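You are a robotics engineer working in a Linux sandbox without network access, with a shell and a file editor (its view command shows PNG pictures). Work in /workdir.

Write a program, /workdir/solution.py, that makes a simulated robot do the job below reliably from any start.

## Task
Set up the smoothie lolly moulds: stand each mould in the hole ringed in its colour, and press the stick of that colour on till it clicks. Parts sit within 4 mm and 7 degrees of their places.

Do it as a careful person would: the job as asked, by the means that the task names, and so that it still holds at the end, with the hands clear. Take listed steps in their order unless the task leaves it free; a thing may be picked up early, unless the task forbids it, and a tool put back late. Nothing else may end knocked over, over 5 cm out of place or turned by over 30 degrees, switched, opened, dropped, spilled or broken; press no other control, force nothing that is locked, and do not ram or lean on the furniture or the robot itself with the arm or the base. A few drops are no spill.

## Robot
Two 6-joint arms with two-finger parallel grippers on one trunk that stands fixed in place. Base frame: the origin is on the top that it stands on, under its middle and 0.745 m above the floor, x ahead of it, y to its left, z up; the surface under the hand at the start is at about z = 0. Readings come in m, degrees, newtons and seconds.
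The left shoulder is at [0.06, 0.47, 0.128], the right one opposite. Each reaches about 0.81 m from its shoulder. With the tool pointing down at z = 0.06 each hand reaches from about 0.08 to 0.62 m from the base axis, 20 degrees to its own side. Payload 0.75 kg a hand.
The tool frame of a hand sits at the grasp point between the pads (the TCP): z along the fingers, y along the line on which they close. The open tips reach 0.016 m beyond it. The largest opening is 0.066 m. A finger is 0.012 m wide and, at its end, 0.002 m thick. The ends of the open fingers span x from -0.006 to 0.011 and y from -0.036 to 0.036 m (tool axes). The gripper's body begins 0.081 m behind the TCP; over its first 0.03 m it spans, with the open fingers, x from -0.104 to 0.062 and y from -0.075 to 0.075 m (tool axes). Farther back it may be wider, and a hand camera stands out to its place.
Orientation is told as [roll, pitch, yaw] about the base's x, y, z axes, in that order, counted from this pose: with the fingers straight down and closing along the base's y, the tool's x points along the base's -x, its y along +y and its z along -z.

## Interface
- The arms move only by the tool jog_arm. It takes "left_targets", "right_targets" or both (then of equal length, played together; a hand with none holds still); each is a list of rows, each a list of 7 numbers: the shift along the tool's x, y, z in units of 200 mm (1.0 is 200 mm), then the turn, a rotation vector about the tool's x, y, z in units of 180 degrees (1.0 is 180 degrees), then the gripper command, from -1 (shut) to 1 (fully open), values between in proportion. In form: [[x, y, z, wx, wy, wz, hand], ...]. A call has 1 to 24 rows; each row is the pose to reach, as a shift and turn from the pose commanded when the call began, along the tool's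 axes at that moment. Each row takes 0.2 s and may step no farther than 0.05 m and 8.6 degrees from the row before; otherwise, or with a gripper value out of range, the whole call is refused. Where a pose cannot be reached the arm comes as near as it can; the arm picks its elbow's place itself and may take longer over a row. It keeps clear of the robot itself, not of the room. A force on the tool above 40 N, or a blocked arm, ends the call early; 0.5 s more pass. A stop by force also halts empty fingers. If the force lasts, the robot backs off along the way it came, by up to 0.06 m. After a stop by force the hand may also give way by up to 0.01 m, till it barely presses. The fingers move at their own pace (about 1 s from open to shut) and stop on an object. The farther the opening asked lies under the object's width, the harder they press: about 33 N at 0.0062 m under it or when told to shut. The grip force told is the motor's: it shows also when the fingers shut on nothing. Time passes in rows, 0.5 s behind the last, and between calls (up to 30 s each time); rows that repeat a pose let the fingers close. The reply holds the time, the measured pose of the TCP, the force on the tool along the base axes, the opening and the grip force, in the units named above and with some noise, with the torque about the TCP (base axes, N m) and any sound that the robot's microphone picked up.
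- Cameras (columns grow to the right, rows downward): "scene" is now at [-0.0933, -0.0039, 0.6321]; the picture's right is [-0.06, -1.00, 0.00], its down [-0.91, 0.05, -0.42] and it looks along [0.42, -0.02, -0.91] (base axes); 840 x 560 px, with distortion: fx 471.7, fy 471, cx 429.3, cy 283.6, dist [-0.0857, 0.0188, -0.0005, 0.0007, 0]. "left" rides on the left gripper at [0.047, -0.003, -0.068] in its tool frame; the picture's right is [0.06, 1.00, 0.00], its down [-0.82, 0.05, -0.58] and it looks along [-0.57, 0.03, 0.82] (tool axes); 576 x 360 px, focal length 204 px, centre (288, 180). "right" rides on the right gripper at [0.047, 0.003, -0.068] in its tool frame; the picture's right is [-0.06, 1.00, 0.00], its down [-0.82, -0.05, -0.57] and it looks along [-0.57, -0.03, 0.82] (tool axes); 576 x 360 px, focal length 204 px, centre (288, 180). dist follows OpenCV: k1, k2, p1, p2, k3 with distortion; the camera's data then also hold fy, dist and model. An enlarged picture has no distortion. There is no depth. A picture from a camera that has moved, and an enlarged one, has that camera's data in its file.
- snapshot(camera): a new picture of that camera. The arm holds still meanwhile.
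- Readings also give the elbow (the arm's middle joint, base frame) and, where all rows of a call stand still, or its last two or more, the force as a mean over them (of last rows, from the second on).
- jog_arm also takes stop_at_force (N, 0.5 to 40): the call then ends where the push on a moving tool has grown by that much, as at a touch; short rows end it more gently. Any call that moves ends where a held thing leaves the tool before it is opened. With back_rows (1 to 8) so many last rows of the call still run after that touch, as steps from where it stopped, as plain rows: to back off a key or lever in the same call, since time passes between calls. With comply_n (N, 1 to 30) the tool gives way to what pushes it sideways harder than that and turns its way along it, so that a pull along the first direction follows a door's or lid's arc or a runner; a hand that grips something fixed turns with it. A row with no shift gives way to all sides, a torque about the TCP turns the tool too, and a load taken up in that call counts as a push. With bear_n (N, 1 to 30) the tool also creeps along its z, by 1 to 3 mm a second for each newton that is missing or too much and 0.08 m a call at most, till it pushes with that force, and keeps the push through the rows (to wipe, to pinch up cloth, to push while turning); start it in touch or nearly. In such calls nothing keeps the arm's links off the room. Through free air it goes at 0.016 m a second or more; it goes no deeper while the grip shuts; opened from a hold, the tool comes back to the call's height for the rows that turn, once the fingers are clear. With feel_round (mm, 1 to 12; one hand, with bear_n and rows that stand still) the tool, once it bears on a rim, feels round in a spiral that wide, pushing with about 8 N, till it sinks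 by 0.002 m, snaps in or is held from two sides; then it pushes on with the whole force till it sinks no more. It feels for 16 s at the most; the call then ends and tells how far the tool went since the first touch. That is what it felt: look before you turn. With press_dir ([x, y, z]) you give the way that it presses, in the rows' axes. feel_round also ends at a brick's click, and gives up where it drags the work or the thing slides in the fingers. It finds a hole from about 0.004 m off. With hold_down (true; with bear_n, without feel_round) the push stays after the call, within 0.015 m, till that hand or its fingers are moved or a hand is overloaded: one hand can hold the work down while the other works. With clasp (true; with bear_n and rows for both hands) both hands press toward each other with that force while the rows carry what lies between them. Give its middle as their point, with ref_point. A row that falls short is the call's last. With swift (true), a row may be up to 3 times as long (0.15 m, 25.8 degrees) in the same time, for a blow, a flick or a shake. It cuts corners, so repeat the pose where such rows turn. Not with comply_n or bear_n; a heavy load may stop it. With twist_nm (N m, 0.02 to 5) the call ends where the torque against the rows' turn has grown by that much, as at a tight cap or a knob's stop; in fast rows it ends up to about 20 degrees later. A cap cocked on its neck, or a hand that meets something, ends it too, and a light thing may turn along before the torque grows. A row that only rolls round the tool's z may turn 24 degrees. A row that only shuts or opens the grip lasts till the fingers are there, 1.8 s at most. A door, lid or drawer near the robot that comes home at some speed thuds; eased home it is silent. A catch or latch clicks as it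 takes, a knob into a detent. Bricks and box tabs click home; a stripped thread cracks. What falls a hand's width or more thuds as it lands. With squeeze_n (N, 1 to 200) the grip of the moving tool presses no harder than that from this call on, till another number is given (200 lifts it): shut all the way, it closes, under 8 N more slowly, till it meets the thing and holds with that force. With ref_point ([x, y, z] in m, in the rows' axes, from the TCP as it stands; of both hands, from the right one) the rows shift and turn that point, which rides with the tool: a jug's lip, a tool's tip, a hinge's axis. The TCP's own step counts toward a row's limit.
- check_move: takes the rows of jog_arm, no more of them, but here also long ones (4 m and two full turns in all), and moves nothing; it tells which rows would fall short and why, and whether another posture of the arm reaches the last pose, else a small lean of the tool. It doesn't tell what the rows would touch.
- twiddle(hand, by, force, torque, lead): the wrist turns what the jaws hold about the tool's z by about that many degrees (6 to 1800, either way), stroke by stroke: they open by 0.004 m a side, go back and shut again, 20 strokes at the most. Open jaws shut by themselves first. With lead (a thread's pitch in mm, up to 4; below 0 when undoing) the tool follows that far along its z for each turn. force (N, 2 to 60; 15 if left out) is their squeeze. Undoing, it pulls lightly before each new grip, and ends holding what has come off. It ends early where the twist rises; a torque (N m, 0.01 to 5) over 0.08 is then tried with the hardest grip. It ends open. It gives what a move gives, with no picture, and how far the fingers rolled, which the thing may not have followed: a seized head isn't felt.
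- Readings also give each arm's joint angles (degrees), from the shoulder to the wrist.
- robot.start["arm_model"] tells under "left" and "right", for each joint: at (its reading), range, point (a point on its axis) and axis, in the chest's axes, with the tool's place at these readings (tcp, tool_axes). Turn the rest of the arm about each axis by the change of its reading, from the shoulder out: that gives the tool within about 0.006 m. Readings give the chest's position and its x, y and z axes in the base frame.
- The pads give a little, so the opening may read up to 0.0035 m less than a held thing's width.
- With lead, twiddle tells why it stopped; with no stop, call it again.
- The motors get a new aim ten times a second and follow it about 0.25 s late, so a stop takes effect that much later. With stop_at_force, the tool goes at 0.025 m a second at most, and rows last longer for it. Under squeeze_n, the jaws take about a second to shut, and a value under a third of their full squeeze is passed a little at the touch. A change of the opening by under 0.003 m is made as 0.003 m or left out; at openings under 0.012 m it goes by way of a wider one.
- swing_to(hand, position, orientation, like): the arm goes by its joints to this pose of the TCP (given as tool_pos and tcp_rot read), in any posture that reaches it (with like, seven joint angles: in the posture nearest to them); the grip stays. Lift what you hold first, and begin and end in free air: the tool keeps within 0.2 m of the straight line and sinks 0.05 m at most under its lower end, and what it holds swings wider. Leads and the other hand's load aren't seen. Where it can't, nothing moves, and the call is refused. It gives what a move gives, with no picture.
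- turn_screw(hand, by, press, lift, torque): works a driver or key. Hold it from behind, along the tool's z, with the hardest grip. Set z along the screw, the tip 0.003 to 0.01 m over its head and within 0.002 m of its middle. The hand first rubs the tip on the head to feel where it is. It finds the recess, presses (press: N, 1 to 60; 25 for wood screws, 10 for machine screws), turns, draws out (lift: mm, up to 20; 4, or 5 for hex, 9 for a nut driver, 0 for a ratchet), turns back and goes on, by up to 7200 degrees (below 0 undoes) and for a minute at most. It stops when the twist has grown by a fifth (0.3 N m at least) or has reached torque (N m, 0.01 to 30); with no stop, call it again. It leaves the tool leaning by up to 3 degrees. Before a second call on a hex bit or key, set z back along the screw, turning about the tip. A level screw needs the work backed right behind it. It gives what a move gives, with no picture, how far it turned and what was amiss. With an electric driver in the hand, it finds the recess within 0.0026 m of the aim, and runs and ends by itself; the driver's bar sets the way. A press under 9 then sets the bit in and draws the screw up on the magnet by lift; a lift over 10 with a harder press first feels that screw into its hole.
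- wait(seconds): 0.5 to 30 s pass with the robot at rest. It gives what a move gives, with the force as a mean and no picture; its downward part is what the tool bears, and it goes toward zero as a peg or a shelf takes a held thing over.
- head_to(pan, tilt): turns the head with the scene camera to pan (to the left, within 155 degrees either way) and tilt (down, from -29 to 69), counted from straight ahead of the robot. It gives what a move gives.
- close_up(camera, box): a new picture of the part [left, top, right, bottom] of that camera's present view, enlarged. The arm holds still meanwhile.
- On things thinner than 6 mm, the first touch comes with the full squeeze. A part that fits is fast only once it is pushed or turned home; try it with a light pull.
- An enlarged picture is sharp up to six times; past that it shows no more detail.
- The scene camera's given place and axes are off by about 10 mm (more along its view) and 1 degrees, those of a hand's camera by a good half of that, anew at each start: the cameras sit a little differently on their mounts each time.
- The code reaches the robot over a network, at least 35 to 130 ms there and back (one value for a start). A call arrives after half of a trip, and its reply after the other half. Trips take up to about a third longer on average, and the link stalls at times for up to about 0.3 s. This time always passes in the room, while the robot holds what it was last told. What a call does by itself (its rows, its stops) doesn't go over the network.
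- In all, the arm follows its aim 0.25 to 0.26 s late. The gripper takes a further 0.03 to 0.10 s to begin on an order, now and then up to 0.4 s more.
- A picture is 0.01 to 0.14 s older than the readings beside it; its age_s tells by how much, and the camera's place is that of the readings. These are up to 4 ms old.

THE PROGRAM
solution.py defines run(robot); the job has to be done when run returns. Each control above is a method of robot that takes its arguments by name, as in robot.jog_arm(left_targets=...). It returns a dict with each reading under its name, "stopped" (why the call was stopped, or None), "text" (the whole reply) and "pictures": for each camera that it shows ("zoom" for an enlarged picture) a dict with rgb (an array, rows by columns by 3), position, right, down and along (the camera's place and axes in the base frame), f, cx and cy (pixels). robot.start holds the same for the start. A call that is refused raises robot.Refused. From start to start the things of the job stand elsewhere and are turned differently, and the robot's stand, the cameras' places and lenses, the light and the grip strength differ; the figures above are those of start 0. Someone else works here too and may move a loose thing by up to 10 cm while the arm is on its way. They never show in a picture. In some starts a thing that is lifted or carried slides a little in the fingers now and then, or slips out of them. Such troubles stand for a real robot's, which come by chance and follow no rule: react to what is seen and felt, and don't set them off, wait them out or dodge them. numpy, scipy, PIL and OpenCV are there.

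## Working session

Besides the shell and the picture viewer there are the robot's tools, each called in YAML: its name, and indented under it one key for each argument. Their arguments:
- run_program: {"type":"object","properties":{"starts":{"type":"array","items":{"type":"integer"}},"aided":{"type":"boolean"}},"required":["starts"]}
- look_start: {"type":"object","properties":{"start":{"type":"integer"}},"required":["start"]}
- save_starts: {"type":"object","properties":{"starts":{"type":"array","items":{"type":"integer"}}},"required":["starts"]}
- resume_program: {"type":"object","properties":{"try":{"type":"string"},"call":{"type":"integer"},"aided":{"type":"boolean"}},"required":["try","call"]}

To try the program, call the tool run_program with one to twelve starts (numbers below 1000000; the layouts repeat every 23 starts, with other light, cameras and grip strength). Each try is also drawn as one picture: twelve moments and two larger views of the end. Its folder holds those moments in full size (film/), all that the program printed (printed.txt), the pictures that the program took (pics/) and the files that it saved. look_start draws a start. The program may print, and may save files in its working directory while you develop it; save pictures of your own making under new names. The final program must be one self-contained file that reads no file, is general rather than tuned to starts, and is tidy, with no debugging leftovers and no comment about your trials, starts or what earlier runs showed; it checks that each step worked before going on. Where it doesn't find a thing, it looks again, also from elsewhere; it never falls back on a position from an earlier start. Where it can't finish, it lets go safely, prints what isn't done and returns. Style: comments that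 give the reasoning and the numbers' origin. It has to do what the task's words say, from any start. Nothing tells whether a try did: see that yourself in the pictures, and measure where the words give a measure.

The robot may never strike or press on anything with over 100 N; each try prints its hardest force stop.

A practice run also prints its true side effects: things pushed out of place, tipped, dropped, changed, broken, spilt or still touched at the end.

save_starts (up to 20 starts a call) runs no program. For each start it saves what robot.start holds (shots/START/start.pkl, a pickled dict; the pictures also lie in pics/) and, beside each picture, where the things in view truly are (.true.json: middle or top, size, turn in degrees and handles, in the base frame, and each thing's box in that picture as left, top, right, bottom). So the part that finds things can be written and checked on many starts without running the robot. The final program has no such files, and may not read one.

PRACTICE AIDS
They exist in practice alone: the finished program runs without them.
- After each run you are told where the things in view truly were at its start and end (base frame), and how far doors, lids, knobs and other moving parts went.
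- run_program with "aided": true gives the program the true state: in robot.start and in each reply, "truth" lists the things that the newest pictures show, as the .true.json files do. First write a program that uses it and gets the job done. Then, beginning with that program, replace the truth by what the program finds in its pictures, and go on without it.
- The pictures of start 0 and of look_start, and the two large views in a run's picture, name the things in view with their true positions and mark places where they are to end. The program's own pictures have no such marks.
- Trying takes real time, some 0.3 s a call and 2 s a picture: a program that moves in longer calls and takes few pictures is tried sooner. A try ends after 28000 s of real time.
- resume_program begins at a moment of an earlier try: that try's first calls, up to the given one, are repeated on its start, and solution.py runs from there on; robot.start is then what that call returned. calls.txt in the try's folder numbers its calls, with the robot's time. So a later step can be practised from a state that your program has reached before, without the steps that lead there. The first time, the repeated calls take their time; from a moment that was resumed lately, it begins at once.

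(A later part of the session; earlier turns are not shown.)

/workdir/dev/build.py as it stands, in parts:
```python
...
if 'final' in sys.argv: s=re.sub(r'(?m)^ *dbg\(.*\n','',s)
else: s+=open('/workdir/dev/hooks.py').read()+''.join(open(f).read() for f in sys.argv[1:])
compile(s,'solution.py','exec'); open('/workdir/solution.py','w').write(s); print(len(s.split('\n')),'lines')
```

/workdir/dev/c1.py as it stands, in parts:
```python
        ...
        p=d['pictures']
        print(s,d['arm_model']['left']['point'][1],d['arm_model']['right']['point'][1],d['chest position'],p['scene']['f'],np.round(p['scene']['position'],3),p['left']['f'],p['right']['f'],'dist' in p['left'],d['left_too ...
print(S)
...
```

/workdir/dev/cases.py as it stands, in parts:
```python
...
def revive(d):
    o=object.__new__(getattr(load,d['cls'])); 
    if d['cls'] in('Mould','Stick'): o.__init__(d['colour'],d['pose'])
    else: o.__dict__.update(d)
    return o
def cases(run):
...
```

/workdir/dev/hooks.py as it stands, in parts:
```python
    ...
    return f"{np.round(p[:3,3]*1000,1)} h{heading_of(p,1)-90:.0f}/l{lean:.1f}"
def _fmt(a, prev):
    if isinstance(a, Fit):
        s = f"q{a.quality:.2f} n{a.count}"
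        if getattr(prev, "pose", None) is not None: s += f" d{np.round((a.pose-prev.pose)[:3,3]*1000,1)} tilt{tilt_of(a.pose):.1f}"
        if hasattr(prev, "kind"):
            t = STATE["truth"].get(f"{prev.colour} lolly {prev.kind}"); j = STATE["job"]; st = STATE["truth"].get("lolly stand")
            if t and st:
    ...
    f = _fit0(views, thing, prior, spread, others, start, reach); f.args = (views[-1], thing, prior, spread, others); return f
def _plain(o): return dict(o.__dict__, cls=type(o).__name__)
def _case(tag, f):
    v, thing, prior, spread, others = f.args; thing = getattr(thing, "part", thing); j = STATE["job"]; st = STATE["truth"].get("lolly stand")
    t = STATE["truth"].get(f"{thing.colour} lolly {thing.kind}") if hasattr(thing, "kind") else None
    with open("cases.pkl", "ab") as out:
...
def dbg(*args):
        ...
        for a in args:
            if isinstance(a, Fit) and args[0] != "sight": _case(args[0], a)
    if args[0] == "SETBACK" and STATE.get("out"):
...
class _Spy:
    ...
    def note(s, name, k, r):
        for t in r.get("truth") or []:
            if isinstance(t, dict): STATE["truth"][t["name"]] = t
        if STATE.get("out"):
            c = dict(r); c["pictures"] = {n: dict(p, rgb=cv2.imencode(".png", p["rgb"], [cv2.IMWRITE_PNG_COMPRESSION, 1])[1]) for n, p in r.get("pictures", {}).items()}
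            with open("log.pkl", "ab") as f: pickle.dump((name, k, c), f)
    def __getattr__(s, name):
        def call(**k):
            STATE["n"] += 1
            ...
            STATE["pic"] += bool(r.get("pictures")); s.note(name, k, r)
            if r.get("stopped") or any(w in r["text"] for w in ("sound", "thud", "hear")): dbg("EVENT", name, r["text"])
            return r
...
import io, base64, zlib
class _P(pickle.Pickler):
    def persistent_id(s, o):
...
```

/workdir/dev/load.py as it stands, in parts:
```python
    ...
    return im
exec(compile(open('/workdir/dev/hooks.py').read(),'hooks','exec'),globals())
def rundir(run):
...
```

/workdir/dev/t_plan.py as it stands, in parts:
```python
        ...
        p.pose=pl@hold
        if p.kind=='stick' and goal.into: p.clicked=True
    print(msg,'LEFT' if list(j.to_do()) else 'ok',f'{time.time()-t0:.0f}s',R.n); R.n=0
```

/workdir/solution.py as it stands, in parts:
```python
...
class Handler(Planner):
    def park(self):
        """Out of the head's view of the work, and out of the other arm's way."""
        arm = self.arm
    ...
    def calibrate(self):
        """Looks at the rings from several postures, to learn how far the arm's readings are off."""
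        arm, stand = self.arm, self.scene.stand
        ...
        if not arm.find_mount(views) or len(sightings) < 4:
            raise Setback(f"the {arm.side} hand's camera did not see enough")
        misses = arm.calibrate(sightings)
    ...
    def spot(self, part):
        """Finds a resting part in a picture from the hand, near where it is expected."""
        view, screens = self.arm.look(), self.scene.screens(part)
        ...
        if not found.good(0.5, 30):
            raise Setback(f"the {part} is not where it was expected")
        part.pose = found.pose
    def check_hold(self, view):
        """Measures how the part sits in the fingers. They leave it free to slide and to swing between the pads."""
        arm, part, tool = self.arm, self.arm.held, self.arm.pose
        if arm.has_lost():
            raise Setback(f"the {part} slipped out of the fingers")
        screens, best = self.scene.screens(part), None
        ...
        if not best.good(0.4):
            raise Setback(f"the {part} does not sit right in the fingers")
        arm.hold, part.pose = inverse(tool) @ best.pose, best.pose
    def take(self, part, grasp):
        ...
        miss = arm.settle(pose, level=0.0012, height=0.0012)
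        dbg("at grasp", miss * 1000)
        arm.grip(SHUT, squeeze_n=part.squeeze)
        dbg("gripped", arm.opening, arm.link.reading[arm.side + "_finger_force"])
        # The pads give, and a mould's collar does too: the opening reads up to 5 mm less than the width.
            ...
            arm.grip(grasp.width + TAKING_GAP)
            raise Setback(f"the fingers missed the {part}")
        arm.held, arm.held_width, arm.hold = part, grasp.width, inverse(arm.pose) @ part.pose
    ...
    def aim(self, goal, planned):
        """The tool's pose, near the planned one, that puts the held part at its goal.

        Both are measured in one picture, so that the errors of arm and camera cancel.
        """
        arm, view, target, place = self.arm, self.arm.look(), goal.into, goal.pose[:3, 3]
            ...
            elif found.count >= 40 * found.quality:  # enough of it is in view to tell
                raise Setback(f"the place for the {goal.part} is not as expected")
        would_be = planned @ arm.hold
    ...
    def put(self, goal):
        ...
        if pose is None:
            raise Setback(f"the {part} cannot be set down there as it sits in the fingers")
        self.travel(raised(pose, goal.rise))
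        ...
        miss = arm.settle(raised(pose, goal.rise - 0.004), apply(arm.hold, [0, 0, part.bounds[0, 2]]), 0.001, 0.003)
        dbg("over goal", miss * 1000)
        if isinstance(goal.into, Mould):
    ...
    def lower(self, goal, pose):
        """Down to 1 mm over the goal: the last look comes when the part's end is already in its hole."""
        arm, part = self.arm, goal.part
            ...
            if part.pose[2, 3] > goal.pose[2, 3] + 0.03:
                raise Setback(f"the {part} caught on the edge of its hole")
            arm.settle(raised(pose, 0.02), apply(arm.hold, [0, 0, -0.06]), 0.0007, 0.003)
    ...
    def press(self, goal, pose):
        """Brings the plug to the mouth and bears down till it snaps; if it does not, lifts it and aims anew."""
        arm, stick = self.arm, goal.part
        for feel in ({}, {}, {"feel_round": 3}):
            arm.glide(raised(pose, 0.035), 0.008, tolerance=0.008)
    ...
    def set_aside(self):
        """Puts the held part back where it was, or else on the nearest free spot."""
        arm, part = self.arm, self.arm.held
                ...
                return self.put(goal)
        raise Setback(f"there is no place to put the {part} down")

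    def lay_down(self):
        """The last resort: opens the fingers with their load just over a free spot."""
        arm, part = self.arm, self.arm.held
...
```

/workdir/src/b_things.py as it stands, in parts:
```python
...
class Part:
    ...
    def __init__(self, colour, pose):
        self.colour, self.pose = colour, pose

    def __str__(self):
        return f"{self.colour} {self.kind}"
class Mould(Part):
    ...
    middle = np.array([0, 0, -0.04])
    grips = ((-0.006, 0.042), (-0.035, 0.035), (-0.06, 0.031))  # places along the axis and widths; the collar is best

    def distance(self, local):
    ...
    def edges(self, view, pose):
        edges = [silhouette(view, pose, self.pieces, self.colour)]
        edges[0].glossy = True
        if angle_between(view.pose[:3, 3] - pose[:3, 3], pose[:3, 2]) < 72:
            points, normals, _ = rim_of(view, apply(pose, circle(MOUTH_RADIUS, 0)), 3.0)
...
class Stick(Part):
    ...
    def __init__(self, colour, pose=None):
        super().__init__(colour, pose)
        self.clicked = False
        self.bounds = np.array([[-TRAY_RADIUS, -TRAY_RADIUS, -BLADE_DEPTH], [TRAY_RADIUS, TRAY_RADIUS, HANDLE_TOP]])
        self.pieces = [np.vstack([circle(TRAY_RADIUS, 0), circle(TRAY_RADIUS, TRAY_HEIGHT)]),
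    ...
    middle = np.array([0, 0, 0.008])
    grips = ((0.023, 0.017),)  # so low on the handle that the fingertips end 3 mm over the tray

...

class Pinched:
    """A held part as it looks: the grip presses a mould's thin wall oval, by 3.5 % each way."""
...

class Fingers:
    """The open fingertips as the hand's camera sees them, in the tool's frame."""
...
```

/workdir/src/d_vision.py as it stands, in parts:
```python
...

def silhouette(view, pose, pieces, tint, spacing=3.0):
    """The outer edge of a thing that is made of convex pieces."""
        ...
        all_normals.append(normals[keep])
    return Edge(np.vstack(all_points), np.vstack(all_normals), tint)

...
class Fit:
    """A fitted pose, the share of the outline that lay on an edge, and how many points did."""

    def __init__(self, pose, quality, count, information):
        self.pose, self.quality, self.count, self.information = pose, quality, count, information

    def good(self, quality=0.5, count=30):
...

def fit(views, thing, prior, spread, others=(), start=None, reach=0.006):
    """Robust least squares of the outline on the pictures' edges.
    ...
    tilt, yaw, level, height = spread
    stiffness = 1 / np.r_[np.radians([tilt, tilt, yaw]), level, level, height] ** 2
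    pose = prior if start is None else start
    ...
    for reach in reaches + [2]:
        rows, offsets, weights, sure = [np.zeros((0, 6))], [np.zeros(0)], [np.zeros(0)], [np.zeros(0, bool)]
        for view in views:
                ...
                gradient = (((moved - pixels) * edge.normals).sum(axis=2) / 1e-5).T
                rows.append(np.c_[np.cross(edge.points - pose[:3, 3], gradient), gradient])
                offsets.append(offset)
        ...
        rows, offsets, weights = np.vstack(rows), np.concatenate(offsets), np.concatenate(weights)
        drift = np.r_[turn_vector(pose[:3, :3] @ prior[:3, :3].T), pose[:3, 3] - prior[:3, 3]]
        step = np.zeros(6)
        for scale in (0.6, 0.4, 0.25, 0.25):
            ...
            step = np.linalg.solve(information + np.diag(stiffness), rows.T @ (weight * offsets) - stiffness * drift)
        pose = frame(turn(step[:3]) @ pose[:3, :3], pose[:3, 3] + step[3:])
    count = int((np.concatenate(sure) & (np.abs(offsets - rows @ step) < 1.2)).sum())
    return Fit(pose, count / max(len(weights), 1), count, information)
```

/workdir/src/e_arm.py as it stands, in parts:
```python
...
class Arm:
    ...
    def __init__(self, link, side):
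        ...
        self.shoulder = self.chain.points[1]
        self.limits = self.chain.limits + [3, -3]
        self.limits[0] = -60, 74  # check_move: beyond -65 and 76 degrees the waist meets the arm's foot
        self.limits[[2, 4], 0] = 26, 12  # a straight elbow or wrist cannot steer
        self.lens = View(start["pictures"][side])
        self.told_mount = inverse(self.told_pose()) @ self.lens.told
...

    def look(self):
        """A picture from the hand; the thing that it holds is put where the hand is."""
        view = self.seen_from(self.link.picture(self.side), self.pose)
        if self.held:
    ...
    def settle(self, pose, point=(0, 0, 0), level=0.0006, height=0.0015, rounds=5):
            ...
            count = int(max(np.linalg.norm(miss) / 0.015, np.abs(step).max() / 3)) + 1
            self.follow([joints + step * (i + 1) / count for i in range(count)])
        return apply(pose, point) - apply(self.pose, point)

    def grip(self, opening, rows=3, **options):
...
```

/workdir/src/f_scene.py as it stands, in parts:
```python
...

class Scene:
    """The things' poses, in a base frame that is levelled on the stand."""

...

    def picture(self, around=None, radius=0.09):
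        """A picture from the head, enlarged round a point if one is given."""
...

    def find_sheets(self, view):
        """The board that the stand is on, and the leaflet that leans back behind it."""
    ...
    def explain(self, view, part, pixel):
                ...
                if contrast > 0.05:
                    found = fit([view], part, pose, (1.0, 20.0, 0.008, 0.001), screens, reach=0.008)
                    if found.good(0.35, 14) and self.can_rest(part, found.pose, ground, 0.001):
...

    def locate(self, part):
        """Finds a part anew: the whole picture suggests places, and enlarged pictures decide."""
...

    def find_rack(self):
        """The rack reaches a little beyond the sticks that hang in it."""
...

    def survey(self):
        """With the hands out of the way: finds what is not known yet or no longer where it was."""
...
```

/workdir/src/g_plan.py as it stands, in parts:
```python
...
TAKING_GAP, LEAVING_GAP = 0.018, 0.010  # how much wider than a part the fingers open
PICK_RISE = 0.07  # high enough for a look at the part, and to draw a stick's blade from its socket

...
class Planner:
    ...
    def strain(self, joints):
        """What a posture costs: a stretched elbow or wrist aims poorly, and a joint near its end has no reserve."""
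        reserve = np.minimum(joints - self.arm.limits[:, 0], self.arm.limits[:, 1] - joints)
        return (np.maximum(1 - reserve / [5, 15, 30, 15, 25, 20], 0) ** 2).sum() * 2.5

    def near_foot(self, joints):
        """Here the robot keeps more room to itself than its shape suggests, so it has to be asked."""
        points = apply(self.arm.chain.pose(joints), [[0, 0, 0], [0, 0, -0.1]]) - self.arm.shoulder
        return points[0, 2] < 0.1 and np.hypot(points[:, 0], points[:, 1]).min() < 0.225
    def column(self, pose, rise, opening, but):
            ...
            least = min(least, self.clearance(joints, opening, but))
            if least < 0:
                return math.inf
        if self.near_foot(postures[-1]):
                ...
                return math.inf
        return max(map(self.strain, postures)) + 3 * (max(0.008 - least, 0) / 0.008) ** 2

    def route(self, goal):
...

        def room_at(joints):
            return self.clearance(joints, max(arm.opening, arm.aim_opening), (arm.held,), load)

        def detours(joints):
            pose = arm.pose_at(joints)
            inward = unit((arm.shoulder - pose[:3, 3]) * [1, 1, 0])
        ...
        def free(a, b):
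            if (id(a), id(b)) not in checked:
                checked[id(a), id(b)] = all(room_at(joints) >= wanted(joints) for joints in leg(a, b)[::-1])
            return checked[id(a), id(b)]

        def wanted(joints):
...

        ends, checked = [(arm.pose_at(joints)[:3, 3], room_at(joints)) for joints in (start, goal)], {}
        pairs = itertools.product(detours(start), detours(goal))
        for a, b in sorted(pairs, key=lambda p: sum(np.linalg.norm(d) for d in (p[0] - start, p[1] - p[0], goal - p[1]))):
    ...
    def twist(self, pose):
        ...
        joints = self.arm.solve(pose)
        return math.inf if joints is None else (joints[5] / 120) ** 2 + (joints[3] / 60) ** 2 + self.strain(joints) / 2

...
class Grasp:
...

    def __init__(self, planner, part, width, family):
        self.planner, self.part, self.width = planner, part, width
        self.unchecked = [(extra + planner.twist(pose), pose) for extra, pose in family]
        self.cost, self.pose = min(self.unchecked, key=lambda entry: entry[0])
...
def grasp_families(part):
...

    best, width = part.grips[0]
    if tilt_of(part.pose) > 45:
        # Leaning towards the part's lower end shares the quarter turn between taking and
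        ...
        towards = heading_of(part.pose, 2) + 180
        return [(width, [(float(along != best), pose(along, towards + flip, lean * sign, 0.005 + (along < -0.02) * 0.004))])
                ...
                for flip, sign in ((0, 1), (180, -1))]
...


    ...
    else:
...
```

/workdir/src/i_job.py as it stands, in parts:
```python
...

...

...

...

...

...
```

View /tmp/show.png

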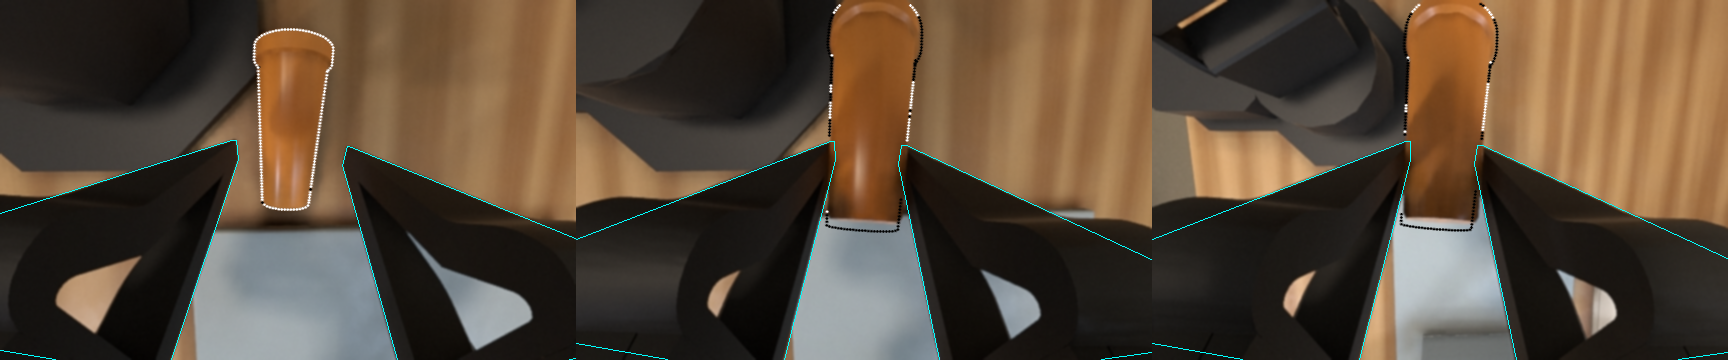

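```bash
cd /workdir/dev; cat > /tmp/e2.py <<'E'
import sys; sys.path.insert(0,'/workdir/dev')
from ed import sub
sub('d_vision.py','''def fit(views, thing, prior, spread, others=(), start=None, reach=0.006):''','''BIAS = 0.5


def fit(views, thing, prior, spread, others=(), start=None, reach=0.006):''')
sub('d_vision.py','''    stiffness = 1 / np.r_[np.radians([tilt, tilt, yaw]), level, level, height] ** 2''','''    stiffness = 1 / np.r_[np.radians([tilt, tilt, yaw]), level, level, height, BIAS] ** 2''')
sub('d_vision.py','''[np.zeros((0, 6))]''','''[np.zeros((0, 7))]''')
sub('d_vision.py','''gradient), gradient])''','''gradient), gradient, np.ones(len(pixels))])''')
sub('d_vision.py','''pose[:3, 3] - prior[:3, 3]]
        step = np.zeros(6)''','''pose[:3, 3] - prior[:3, 3], 0]
        step = np.zeros(7)''')
sub('d_vision.py','''pose[:3, 3] + step[3:])
    count''','''pose[:3, 3] + step[3:6])
    count''')
sub('d_vision.py','''count, information)
''','''count, information[:6, :6])
''') if 0 else None
s=open('/workdir/src/d_vision.py').read()
s=s.replace("return Fit(pose, count / max(len(weights), 1), count, information)","return Fit(pose, count / max(len(weights), 1), count, information[:6, :6])")
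open('/workdir/src/d_vision.py','w').write(s)
E
python3 /tmp/e2.py
cat > bench.py <<'E'
from cases import *
import load
RUNS=['14','15_47','15_48','15_56','15_62']
def get(runs=RUNS):
    C=[]
    for r in runs:
        first=True
        for c in cases(r):
            if not c['truth']: continue
            c['run']=r; c['first']=c['tag']=='hold' and first; first=c['tag']!='hold' and c['tag']!='goal'
            if c['tag']!='confirm': c['v']=c['view'](); c['v'].rgb=c['v'].rgb.astype(np.float16); C.append(c)
    return C
def centred(c):
    tool=c['gap'][0]; h=inverse(tool)@c['prior']; th=c['thing']
    along=min((g[0] for g in th.grips),key=lambda a:np.linalg.norm(apply(h,[0,0,a])))
    return tool@shifted(h,[0,-apply(h,[0,0,along])[1],0])
def bench(C,kind,tag,spread=None,gloss=False,show=0,**k):
    old={n:getattr(load,n) for n in k}
    for n,v in k.items(): setattr(load,n,v)
    E=[]; last=None
    for c in C:
        if c['tag']!=tag or c['thing'].kind!=kind: continue
        th=type(c['thing'])(c['thing'].colour); pr=c['prior']; v=c['v']; v.rgb=v.rgb.astype(np.float32)
        if gloss:
            def edges(view,pose,th=th):
                e=type(th).edges(th,view,pose); e[0].glossy=True; return e
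            th.edges=edges
        if tag=='hold':
            tool=c['gap'][0]; pr=centred(c) if c['first'] else tool@last; th=Pinched(th,inverse(tool)@pr)
        f=load.fit([v],th,pr,spread or c['spread'],c['others'],reach=.005); e=err(c,f.pose); v.rgb=v.rgb.astype(np.float16)
        if tag=='hold': last=inverse(tool)@f.pose
        if c['run']=='15_62' and c['n'] in(206,208): continue
        E.append((np.hypot(*e[:2]),abs(e[2]),e[2],f.quality,abs(tilt_of(f.pose)-c['truth']['tilt'])))
        if show and np.linalg.norm(e)>show: print('  ',c['run'],c['n'],c['thing'].colour,e,round(f.quality,2))
    E=np.array(E)
    for n,v in old.items(): setattr(load,n,v)
    print(kind,tag,spread,gloss,k,f'n{len(E)} xy {np.sqrt((E[:,0]**2).mean()):.2f}/{E[:,0].max():.1f} z {np.sqrt((E[:,1]**2).mean()):.2f}/{E[:,1].max():.1f} bias {E[:,2].mean():.2f} q {E[:,3].mean():.3f}/{E[:,3].min():.2f} tilt {E[:,4].mean():.2f}',flush=True)
E
cat > /tmp/b.py <<'E'
import sys; sys.path.insert(0,'/workdir/dev')
from bench import *
C=get(); kind=sys.argv[1]
for b in (.01,.5,1.):
    for sp in ((1.5,3,.004,.004),(1.5,3,.001,.001)): bench(C,kind,'hold',sp,BIAS=b)
    bench(C,kind,'spot',BIAS=b); bench(C,kind,'spot',(3,12,.008,.001),BIAS=b)
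    if kind=='mould': bench(C,kind,'goal',BIAS=b)
    else: bench(C,kind,'hold',(1.5,3,.001,.001),True,BIAS=b); bench(C,kind,'spot',None,True,BIAS=b)
E
export OMP_NUM_THREADS=1 OPENBLAS_NUM_THREADS=1; python3 /tmp/b.py stick > /tmp/a.txt 2>&1 & python3 /tmp/b.py mould; wait; cat /tmp/a.txt
```

```text
mould hold (1.5, 3, 0.004, 0.004) False {'BIAS': 0.01} n100 xy 0.94/4.4 z 0.80/3.0 bias -0.35 q 0.919/0.79 tilt 0.62
mould hold (1.5, 3, 0.001, 0.001) False {'BIAS': 0.01} n100 xy 0.90/3.3 z 0.73/2.4 bias -0.23 q 0.907/0.75 tilt 0.67
mould spot None False {'BIAS': 0.01} n104 xy 0.66/2.6 z 0.80/1.8 bias 0.57 q 0.949/0.77 tilt 0.27
mould spot (3, 12, 0.008, 0.001) False {'BIAS': 0.01} n104 xy 0.83/3.0 z 0.87/3.1 bias 0.64 q 0.947/0.77 tilt 0.51
mould goal None False {'BIAS': 0.01} n56 xy 0.70/1.5 z 0.48/1.1 bias 0.36 q 0.882/0.60 tilt 0.24
mould hold (1.5, 3, 0.004, 0.004) False {'BIAS': 0.5} n100 xy 0.96/4.3 z 0.77/2.7 bias -0.34 q 0.919/0.80 tilt 0.61
mould hold (1.5, 3, 0.001, 0.001) False {'BIAS': 0.5} n100 xy 0.78/3.0 z 0.67/2.5 bias -0.19 q 0.910/0.76 tilt 0.66
mould spot None False {'BIAS': 0.5} n104 xy 0.62/2.5 z 0.79/1.8 bias 0.52 q 0.949/0.76 tilt 0.25
mould spot (3, 12, 0.008, 0.001) False {'BIAS': 0.5} n104 xy 0.84/3.1 z 0.88/3.1 bias 0.61 q 0.948/0.75 tilt 0.48
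mould goal None False {'BIAS': 0.5} n56 xy 0.70/1.4 z 0.48/1.1 bias 0.37 q 0.878/0.67 tilt 0.24
mould hold (1.5, 3, 0.004, 0.004) False {'BIAS': 1.0} n100 xy 0.96/4.0 z 0.74/2.5 bias -0.33 q 0.918/0.77 tilt 0.61
mould hold (1.5, 3, 0.001, 0.001) False {'BIAS': 1.0} n100 xy 0.75/2.7 z 0.66/2.5 bias -0.16 q 0.907/0.75 tilt 0.65
mould spot None False {'BIAS': 1.0} n104 xy 0.60/1.7 z 0.82/1.8 bias 0.48 q 0.950/0.81 tilt 0.25
mould spot (3, 12, 0.008, 0.001) False {'BIAS': 1.0} n104 xy 0.84/2.9 z 0.89/3.1 bias 0.59 q 0.946/0.75 tilt 0.50
mould goal None False {'BIAS': 1.0} n56 xy 0.70/1.4 z 0.47/1.1 bias 0.36 q 0.881/0.60 tilt 0.24
stick hold (1.5, 3, 0.004, 0.004) False {'BIAS': 0.01} n94 xy 0.69/1.8 z 0.68/2.2 bias -0.44 q 0.788/0.60 tilt 0.58
stick hold (1.5, 3, 0.001, 0.001) False {'BIAS': 0.01} n94 xy 0.75/2.5 z 1.21/4.0 bias -0.70 q 0.764/0.23 tilt 0.68
stick spot None False {'BIAS': 0.01} n95 xy 0.83/3.1 z 1.50/3.4 bias -1.28 q 0.797/0.44 tilt 0.63
stick spot (3, 12, 0.008, 0.001) False {'BIAS': 0.01} n95 xy 0.89/4.6 z 1.27/4.9 bias -1.06 q 0.811/0.57 tilt 0.85
stick hold (1.5, 3, 0.001, 0.001) True {'BIAS': 0.01} n94 xy 0.75/2.6 z 1.25/4.1 bias -0.73 q 0.869/0.42 tilt 0.67
stick spot None True {'BIAS': 0.01} n95 xy 0.93/4.6 z 1.57/4.9 bias -1.33 q 0.830/0.61 tilt 0.62
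stick hold (1.5, 3, 0.004, 0.004) False {'BIAS': 0.5} n94 xy 0.72/1.8 z 0.75/2.4 bias -0.51 q 0.791/0.60 tilt 0.55
stick hold (1.5, 3, 0.001, 0.001) False {'BIAS': 0.5} n94 xy 0.79/2.3 z 1.26/3.9 bias -0.81 q 0.777/0.24 tilt 0.65
stick spot None False {'BIAS': 0.5} n95 xy 0.79/2.3 z 1.37/2.8 bias -1.21 q 0.810/0.53 tilt 0.64
stick spot (3, 12, 0.008, 0.001) False {'BIAS': 0.5} n95 xy 0.85/4.2 z 1.26/4.7 bias -1.06 q 0.836/0.56 tilt 0.91
stick hold (1.5, 3, 0.001, 0.001) True {'BIAS': 0.5} n94 xy 0.79/2.4 z 1.28/4.0 bias -0.85 q 0.885/0.42 tilt 0.63
stick spot None True {'BIAS': 0.5} n95 xy 0.94/4.6 z 1.49/4.9 bias -1.28 q 0.841/0.61 tilt 0.62
stick hold (1.5, 3, 0.004, 0.004) False {'BIAS': 1.0} n94 xy 0.88/3.6 z 1.02/3.4 bias -0.72 q 0.794/0.54 tilt 0.56
stick hold (1.5, 3, 0.001, 0.001) False {'BIAS': 1.0} n94 xy 0.90/2.3 z 1.41/3.6 bias -1.01 q 0.786/0.40 tilt 0.63
stick spot None False {'BIAS': 1.0} n95 xy 0.86/3.9 z 1.36/4.6 bias -1.18 q 0.818/0.54 tilt 0.63
stick spot (3, 12, 0.008, 0.001) False {'BIAS': 1.0} n95 xy 0.84/3.9 z 1.25/4.8 bias -1.03 q 0.847/0.57 tilt 0.93
stick hold (1.5, 3, 0.001, 0.001) True {'BIAS': 1.0} n94 xy 0.90/2.3 z 1.43/3.8 bias -1.04 q 0.891/0.39 tilt 0.62
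stick spot None True {'BIAS': 1.0} n95 xy 0.97/4.6 z 1.39/5.0 bias -1.19 q 0.847/0.60 tilt 0.62
```

```bash
cd /workdir/dev; cat > /tmp/e2.py <<'E'
import sys; sys.path.insert(0,'/workdir/dev')
from ed import sub
sub('d_vision.py','''BIAS = 0.5


''','')
sub('d_vision.py',''', height, BIAS] ** 2''',''', height] ** 2''')
sub('d_vision.py','''[np.zeros((0, 7))]''','''[np.zeros((0, 6))]''')
sub('d_vision.py',''', np.ones(len(pixels))])''','''])''')
sub('d_vision.py',''', 0]
        step = np.zeros(7)''',''']
        step = np.zeros(6)''')
sub('d_vision.py','''step[3:6])''','''step[3:])''')
sub('d_vision.py','''information[:6, :6])''','''information)''')
E
python3 /tmp/e2.py
cat > x_push.py <<'E'

def _run(robot):
    job = Job(robot); job.clear_hands(); job.scene.survey(); h = job.handlers[0]; h.calibrate(); arm = h.arm; st = job.scene.stand.pose
    arm.aim_opening = 0.02
    p = frame(aimed(0), apply(st, [0, 0.106 + 0.025, 0]) * [1, 1, 0] + [0, 0, 0.065])
    h.travel(raised(p, 0.1)); arm.glide(p, 0.01); arm.settle(p); arm.look()
    for i in range(3):
        now = arm.told_pose()
        r = arm.jog([shifted(now, [0, -0.004 * k, 0]) for k in range(1, 6)], now, stop_at_force=15); arm.look()
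        print(r["stopped"], r["left_tool_pos"], r["left_wrist_force"], STATE["truth"]["lolly stand"]["centre"], STATE["truth"]["lolly stand"]["yaw"])
        if r["stopped"]: break
E
cd ..; python3 dev/build.py dev/x_push.py
```

```text
1865 lines
```

run_program:
  starts: [12]
  aided: true

```text
start 12: the program ran to its end; ended at 65 s after 41 calls; force stops 0; side effects: lo stand is still touched; picture: runs/016_start12/film.png
truly, at the start (base frame, m): red lolly mould middle [0.41, 0.001, 0.055], turned 145.0 degrees; orange lolly mould middle [0.146, 0.198, 0.043], turned -179.0 degrees; yellow lolly mould middle [0.391, -0.137, 0.055], turned -141.0 degrees; green lolly mould middle [0.418, 0.213, 0.055], turned -4.0 degrees; blue lolly mould middle [0.275, 0.129, 0.055], turned -115.0 degrees; purple lolly mould middle [0.33, 0.293, 0.018], turned -10.0 degrees; red lolly stick middle [0.296, -0.335, 0.076], turned -102.0 degrees; orange lolly stick middle [0.371, -0.335, 0.076], turned -79.0 degrees; yellow lolly stick middle [0.221, -0.255, 0.076], turned -86.0 degrees; green lolly stick middle [0.221, -0.335, 0.076], turned -93.0 degrees; blue lolly stick middle [0.296, -0.255, 0.076], turned -100.0 degrees; purple lolly stick middle [0.371, -0.255, 0.076], turned -77.0 degrees; lolly stand middle [0.276, -0.08, 0.037], turned -90.0 degrees; grey drying board middle [0.296, -0.08, 0.039], turned -90.0 degrees; lolly leaflet middle [0.574, -0.061, 0.133], turned -88.0 degrees; green towel middle [0.361, -0.618, 0.021], its own corners [[0.402, -0.706, 0.001], [0.326, -0.705, 0.004], [0.271, -0.676, 0.003], [0.399, -0.542, 0.002]], 21% lying open
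truly, at the end (base frame, m): red lolly mould middle [0.41, 0.001, 0.055], turned 145.0 degrees; orange lolly mould middle [0.146, 0.198, 0.043], turned -179.0 degrees; yellow lolly mould middle [0.391, -0.137, 0.055], turned -141.0 degrees; green lolly mould middle [0.418, 0.213, 0.055], turned -4.0 degrees; blue lolly mould middle [0.275, 0.129, 0.055], turned -115.0 degrees; purple lolly mould middle [0.33, 0.293, 0.018], turned -10.0 degrees; red lolly stick middle [0.296, -0.335, 0.076], turned -102.0 degrees; orange lolly stick middle [0.371, -0.335, 0.076], turned -79.0 degrees; yellow lolly stick middle [0.221, -0.255, 0.076], turned -86.0 degrees; green lolly stick middle [0.221, -0.335, 0.076], turned -93.0 degrees; blue lolly stick middle [0.296, -0.255, 0.076], turned -100.0 degrees; purple lolly stick middle [0.371, -0.255, 0.076], turned -77.0 degrees; lolly stand middle [0.276, -0.081, 0.037], turned -90.0 degrees; grey drying board middle [0.296, -0.08, 0.039], turned -90.0 degrees; green towel middle [0.361, -0.618, 0.021], its own corners [[0.402, -0.706, 0.001], [0.326, -0.705, 0.004], [0.271, -0.676, 0.003], [0.399, -0.542, 0.002]], 21% lying open; lolly leaflet middle [0.574, -0.061, 0.133], turned -88.0 degrees
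stopped in row 5 (left hand): the force on the tool changed by as much as was asked; the commanded pose now lies on the row's line, as far along as the tool got [0.2786, 0.0386, 0.0756] [5.0, -9.2, 5.9] [0.276, -0.081, 0.037] -90.0
```

```bash
cd /workdir/dev; rm -rf src_v2; cp -r ../src src_v2; cat > /tmp/e3.py <<'E'
import sys; sys.path.insert(0,'/workdir/dev')
from ed import sub
# ---- things
sub('b_things.py','''class Pinched:''','''class Lolly(Mould):
    """A mould with its stick clicked on: it stands like the one and is taken like the other."""

    kind, squeeze, grips = "lolly", Stick.squeeze, Stick.grips
    rests = ((0.0, MOULD_LENGTH), (83.0, TRAY_RADIUS))
    middle = np.array([0, 0, -0.025])

    def __init__(self, mould, stick):
        super().__init__(mould.colour, stick.pose)
        self.members = mould, stick
        self.bounds = np.array([[-TRAY_RADIUS, -TRAY_RADIUS, -MOULD_LENGTH], stick.bounds[1]])
        self.pieces = mould.pieces + stick.pieces[:2]

    def distance(self, local):
        return np.minimum(*(member.distance(local) for member in self.members))

    def edges(self, view, pose):
        return [silhouette(view, pose, self.pieces, self.colour, glossy=True)]


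class Pinched:''')
sub('b_things.py','''        edges = [silhouette(view, pose, self.pieces, self.colour)]
        edges[0].glossy = True
''','''        edges = [silhouette(view, pose, self.pieces, self.colour, glossy=True)]
''')
sub('b_things.py','''        self.clicked = False
''','')
sub('b_things.py','''    grips = ((-0.006, 0.042), (-0.035, 0.035), (-0.06, 0.031))  # places along the axis and widths; the collar is best
''','''    # Places along the axis, the width there and a cost: on the taper, far from its weight, it may swing.
    grips = ((-0.006, 0.042, 0), (-0.035, 0.035, 1), (-0.055, 0.032, 4))
''')
sub('b_things.py','''    grips = ((0.023, 0.017),)  #''','''    grips = ((0.023, 0.017, 0),)  #''')
sub('d_vision.py','''def silhouette(view, pose, pieces, tint, spacing=3.0):''','''def silhouette(view, pose, pieces, tint, spacing=3.0, glossy=False):''')
sub('d_vision.py','''np.vstack(all_normals), tint)''','''np.vstack(all_normals), tint, glossy=glossy)''')
# ---- arm
sub('e_arm.py','''        self.limits = self.chain.limits + [3, -3]
        self.limits[0] = -60, 74  # check_move: beyond -65 and 76 degrees the waist meets the arm's foot
        self.limits[[2, 4], 0] = 26, 12  # a straight elbow or wrist cannot steer
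''','''        self.limits = self.chain.limits + [1.5, -1.5]
        self.limits[0] = -63.5, 75.3  # check_move: beyond -65 and 76 degrees the waist meets the arm's foot
        self.limits[[2, 4], 0] = 17, 8  # a straight elbow or wrist cannot steer
''')
sub('e_arm.py','''    def look(self):
        """A picture from the hand; the thing that it holds is put where the hand is."""
        view = self.seen_from(self.link.picture(self.side), self.pose)''','''    def look(self, box=None):
        """A picture from the hand; the thing that it holds is put where the hand is."""
        view = self.seen_from(self.link.picture(self.side, box), self.pose)''')
# ---- plan
sub('g_plan.py','''        """What a posture costs: a stretched elbow or wrist aims poorly, and a joint near its end has no reserve."""
        reserve = np.minimum(joints - self.arm.limits[:, 0], self.arm.limits[:, 1] - joints)
        return (np.maximum(1 - reserve / [5, 15, 30, 15, 25, 20], 0) ** 2).sum() * 2.5
''','''        """What a posture costs: a stretched elbow or wrist aims poorly, and a joint near its end has no reserve.

        The last degrees of each range are kept for the corrections that a close look will ask for.
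        """
        reserve = np.minimum(joints - self.arm.limits[:, 0], self.arm.limits[:, 1] - joints) - [2.5, 2, 9, 2, 4, 4]
        return (np.clip(1 - reserve / [5, 15, 30, 15, 25, 20], 0, 1) ** 2).sum() * 2.5 + LAST_RESORT * (reserve < 0).any()
''')
sub('g_plan.py','''PICK_RISE = 0.07 ''','''LAST_RESORT = 10  # the cost of a pose with no margin; an easy pose costs 0, an awkward one about 3
PICK_RISE = 0.07 ''')
sub('g_plan.py','''            if least < 0:
                return math.inf''','''            if least < -0.0015:
                return math.inf''')
sub('g_plan.py','''        return max(map(self.strain, postures)) + 3 * (max(0.008 - least, 0) / 0.008) ** 2''','''        return max(map(self.strain, postures)) + 3 * (max(0.008 - least, 0) / 0.008) ** 2 + LAST_RESORT * (least < 0)''')
sub('g_plan.py','''                checked[id(a), id(b)] = all(room_at(joints) >= wanted(joints) for joints in leg(a, b)[::-1])
            return checked[id(a), id(b)]
''','''                checked[id(a), id(b)] = all(step_free(*step) for step in zip([a] + leg(a, b), leg(a, b)))
            return checked[id(a), id(b)]

        def step_free(a, b):
            """A step is as long as a handle is wide, so near a thing the postures within it count too."""
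            if min(room_at(a), room_at(b)) >= 0.028:
                return True
            return all(room_at(joints) >= wanted(joints) for joints in np.linspace(b, a, 4, endpoint=False))
''')
sub('g_plan.py','''        def room_at(joints):
            return self.clearance(joints, max(arm.opening, arm.aim_opening), (arm.held,), load)
''','''        def room_at(joints):
            if tuple(joints) not in rooms:
                rooms[tuple(joints)] = self.clearance(joints, max(arm.opening, arm.aim_opening), (arm.held,), load)
            return rooms[tuple(joints)]
''')
sub('g_plan.py','''        ends, checked = [(arm.pose_at(joints)[:3, 3], room_at(joints)) for joints in (start, goal)], {}
''','''        rooms, checked = {}, {}
        ends = [(arm.pose_at(joints)[:3, 3], room_at(joints)) for joints in (start, goal)]
''')
sub('g_plan.py','''(joints[3] / 60) ** 2 + self.strain(joints) / 2''','''(joints[3] / 60) ** 2 + min(self.strain(joints), 5) / 2''')
sub('g_plan.py','''    def __init__(self, planner, part, width, family):
        self.planner, self.part, self.width = planner, part, width
        self.unchecked = [(extra + planner.twist(pose), pose) for extra, pose in family]''','''    def __init__(self, planner, part, number, width, family):
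        self.planner, self.part, self.width = planner, part, width
        self.name = planner, number
        # A grasp that has failed on this part gives way to the next best.
        self.unchecked = [(extra + planner.twist(pose) + 1.5 * part.failures[self.name], pose) for extra, pose in family]''')
sub('b_things.py','''        self.colour, self.pose = colour, pose
''','''        self.colour, self.pose = colour, pose
        self.failures = collections.Counter()
''')
sub('g_plan.py','''    best, width = part.grips[0]
''','''    best, width, _ = part.grips[0]
''')
sub('g_plan.py','''        return [(width, [(float(along != best), pose(along, towards + flip, lean * sign, 0.005 + (along < -0.02) * 0.004))])
                for along, width in part.grips for''','''        return [(width, [(cost, pose(along, towards + flip, lean * sign, 0.005 if part.kind == "mould" and not cost else 0.009))])
                for along, width, cost in part.grips for''')
sub('g_plan.py','''    found = [Grasp(planner, part, width, family) for width, family in grasp_families(part) for planner in planners]''','''    found = [Grasp(planner, part, number, *family) for number, family in enumerate(grasp_families(part)) for planner in planners]''')
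sub('g_plan.py','''    if part.kind == "mould":
        return Goal(part, mouth, STAND_TOP - STAND_FLOOR + 0.012, stand)
    if mould.pose is not None and not part.clicked:
        mouth = frame(mouth[:3, :3], mould.pose[:3, 3])
    return Goal(part, mouth, BLADE_DEPTH + 0.012, mould)
''','''    if part.kind != "stick":
        return Goal(part, mouth, STAND_TOP - STAND_FLOOR + 0.012, stand)
    return Goal(part, frame(mouth[:3, :3], mould.pose[:3, 3]), BLADE_DEPTH + 0.012, mould)
''')
sub('g_plan.py','''    if part.kind == "stick":
        goals = [Goal(part, frame(scene.stand.pose[:3, :3] @ yawed(yaw), socket), BLADE_DEPTH + 0.012)
                 for yaw in (0, 90, 30, -30, 60, -60) for socket in scene.sockets]
    else:
        (_, standing), (tilt, lying) = part.rests
        goals = [Goal(part, frame(None, point + UP * standing), 0.03) for point in scene.free_ground(part, 0.02)]
        if tilt_of(part.pose) > 45:
            level = yawed(-heading_of(part.pose, 2)) @ part.pose[:3, :3]
            level = swing(level[:, 2], turn([0, math.radians(tilt), 0])[:, 2]) @ level
            for point, heading in itertools.product(list(scene.free_ground(part, 0.05))[::2], range(0, 360, 45)):
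                rot = yawed(heading) @ level
                goals.append(Goal(part, frame(rot, point + UP * lying - rot @ part.middle * [1, 1, 0]), 0.03))
    return [goal for goal in goals if part.kind == "mould" or goal.is_free(scene)]
''','''    if part.kind == "stick":
        goals = [Goal(part, frame(scene.board.pose[:3, :3] @ yawed(yaw), socket), BLADE_DEPTH + 0.012)
                 for yaw in (0, 90, 30, -30, 60, -60) for socket in scene.sockets]
        goals = [goal for goal in goals if goal.is_free(scene)]
    else:
        goals = [Goal(part, frame(None, point + UP * MOULD_LENGTH), 0.03) for point in scene.free_ground(part, 0.025)]
    if tilt_of(part.pose) > 45:
        # What lies may be laid down again, turned so that an arm can stand it up.
        tilt, height = min(part.rests, key=lambda rest: abs(rest[0] - tilt_of(part.pose)))
        level = yawed(-heading_of(part.pose, 2)) @ part.pose[:3, :3]
        level = swing(level[:, 2], turn([0, math.radians(tilt), 0])[:, 2]) @ level
        size = (part.bounds[1, 2] - part.bounds[0, 2]) / 2 + 0.007
        for point, heading in itertools.product(list(scene.free_ground(part, size))[::2], range(0, 360, 45)):
            rot = yawed(heading) @ level
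            goals.append(Goal(part, frame(rot, point + UP * height - rot @ part.bounds.mean(axis=0) * [1, 1, 0]), 0.03))
    return goals
''')
# ---- scene
sub('f_scene.py','''class Scene:
    """The things' poses''','''class Camera:
    """A camera that stands still for a while: its whole view, and enlarged pictures of parts of it."""

    def __init__(self, take):
        self.take, self.whole = take, take(None)

    def around(self, point, radius=0.09):
        whole = self.whole
        size = np.array([whole.width, whole.height])
        half = radius * whole.focal[0] / np.linalg.norm(point - whole.pose[:3, 3]) * size / size[1]
        half = np.minimum(half, size / 2 - 1)
        middle = np.clip(whole.project(point), half + 1, size - half - 1)
        return self.take(np.r_[middle - half, middle + half])


class Scene:
    """The things' poses''')
s=open('/workdir/src/f_scene.py').read()
a=s.index('    def picture(self, around=None'); b=s.index('    def find_sheets')
s=s[:a]+'''    def missing(self):
        return [part for part in [*self.sticks.values(), *self.moulds.values()] if part.pose is None]

    def head_picture(self, box):
        view = self.link.picture("scene", box)
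        view.pose = view.told @ self.correction
        return view

    def level_on_stand(self, camera):
        """Finds the stand. Its rings give the camera's true tilt and height, which its mount leaves in doubt."""
        stand = find_stand(camera.whole)
        if stand is None:
            return False
        view = camera.around(stand.pose[:3, 3], 0.10)
        start = slide_onto(view, stand, stand.pose, (), 0.012)[0]
        found = fit([view], stand, stand.pose, (3, 5, 0.02, 0.03), start=start, reach=0.008)
        if not found.good(0.5, 200):
            return False
        move = levelling(found.pose, view.pose[:3, 3])
        self.correction = inverse(view.told) @ move @ view.pose
        camera.whole.pose = camera.whole.told @ self.correction
        stand.pose = move @ found.pose
        self.stand = stand
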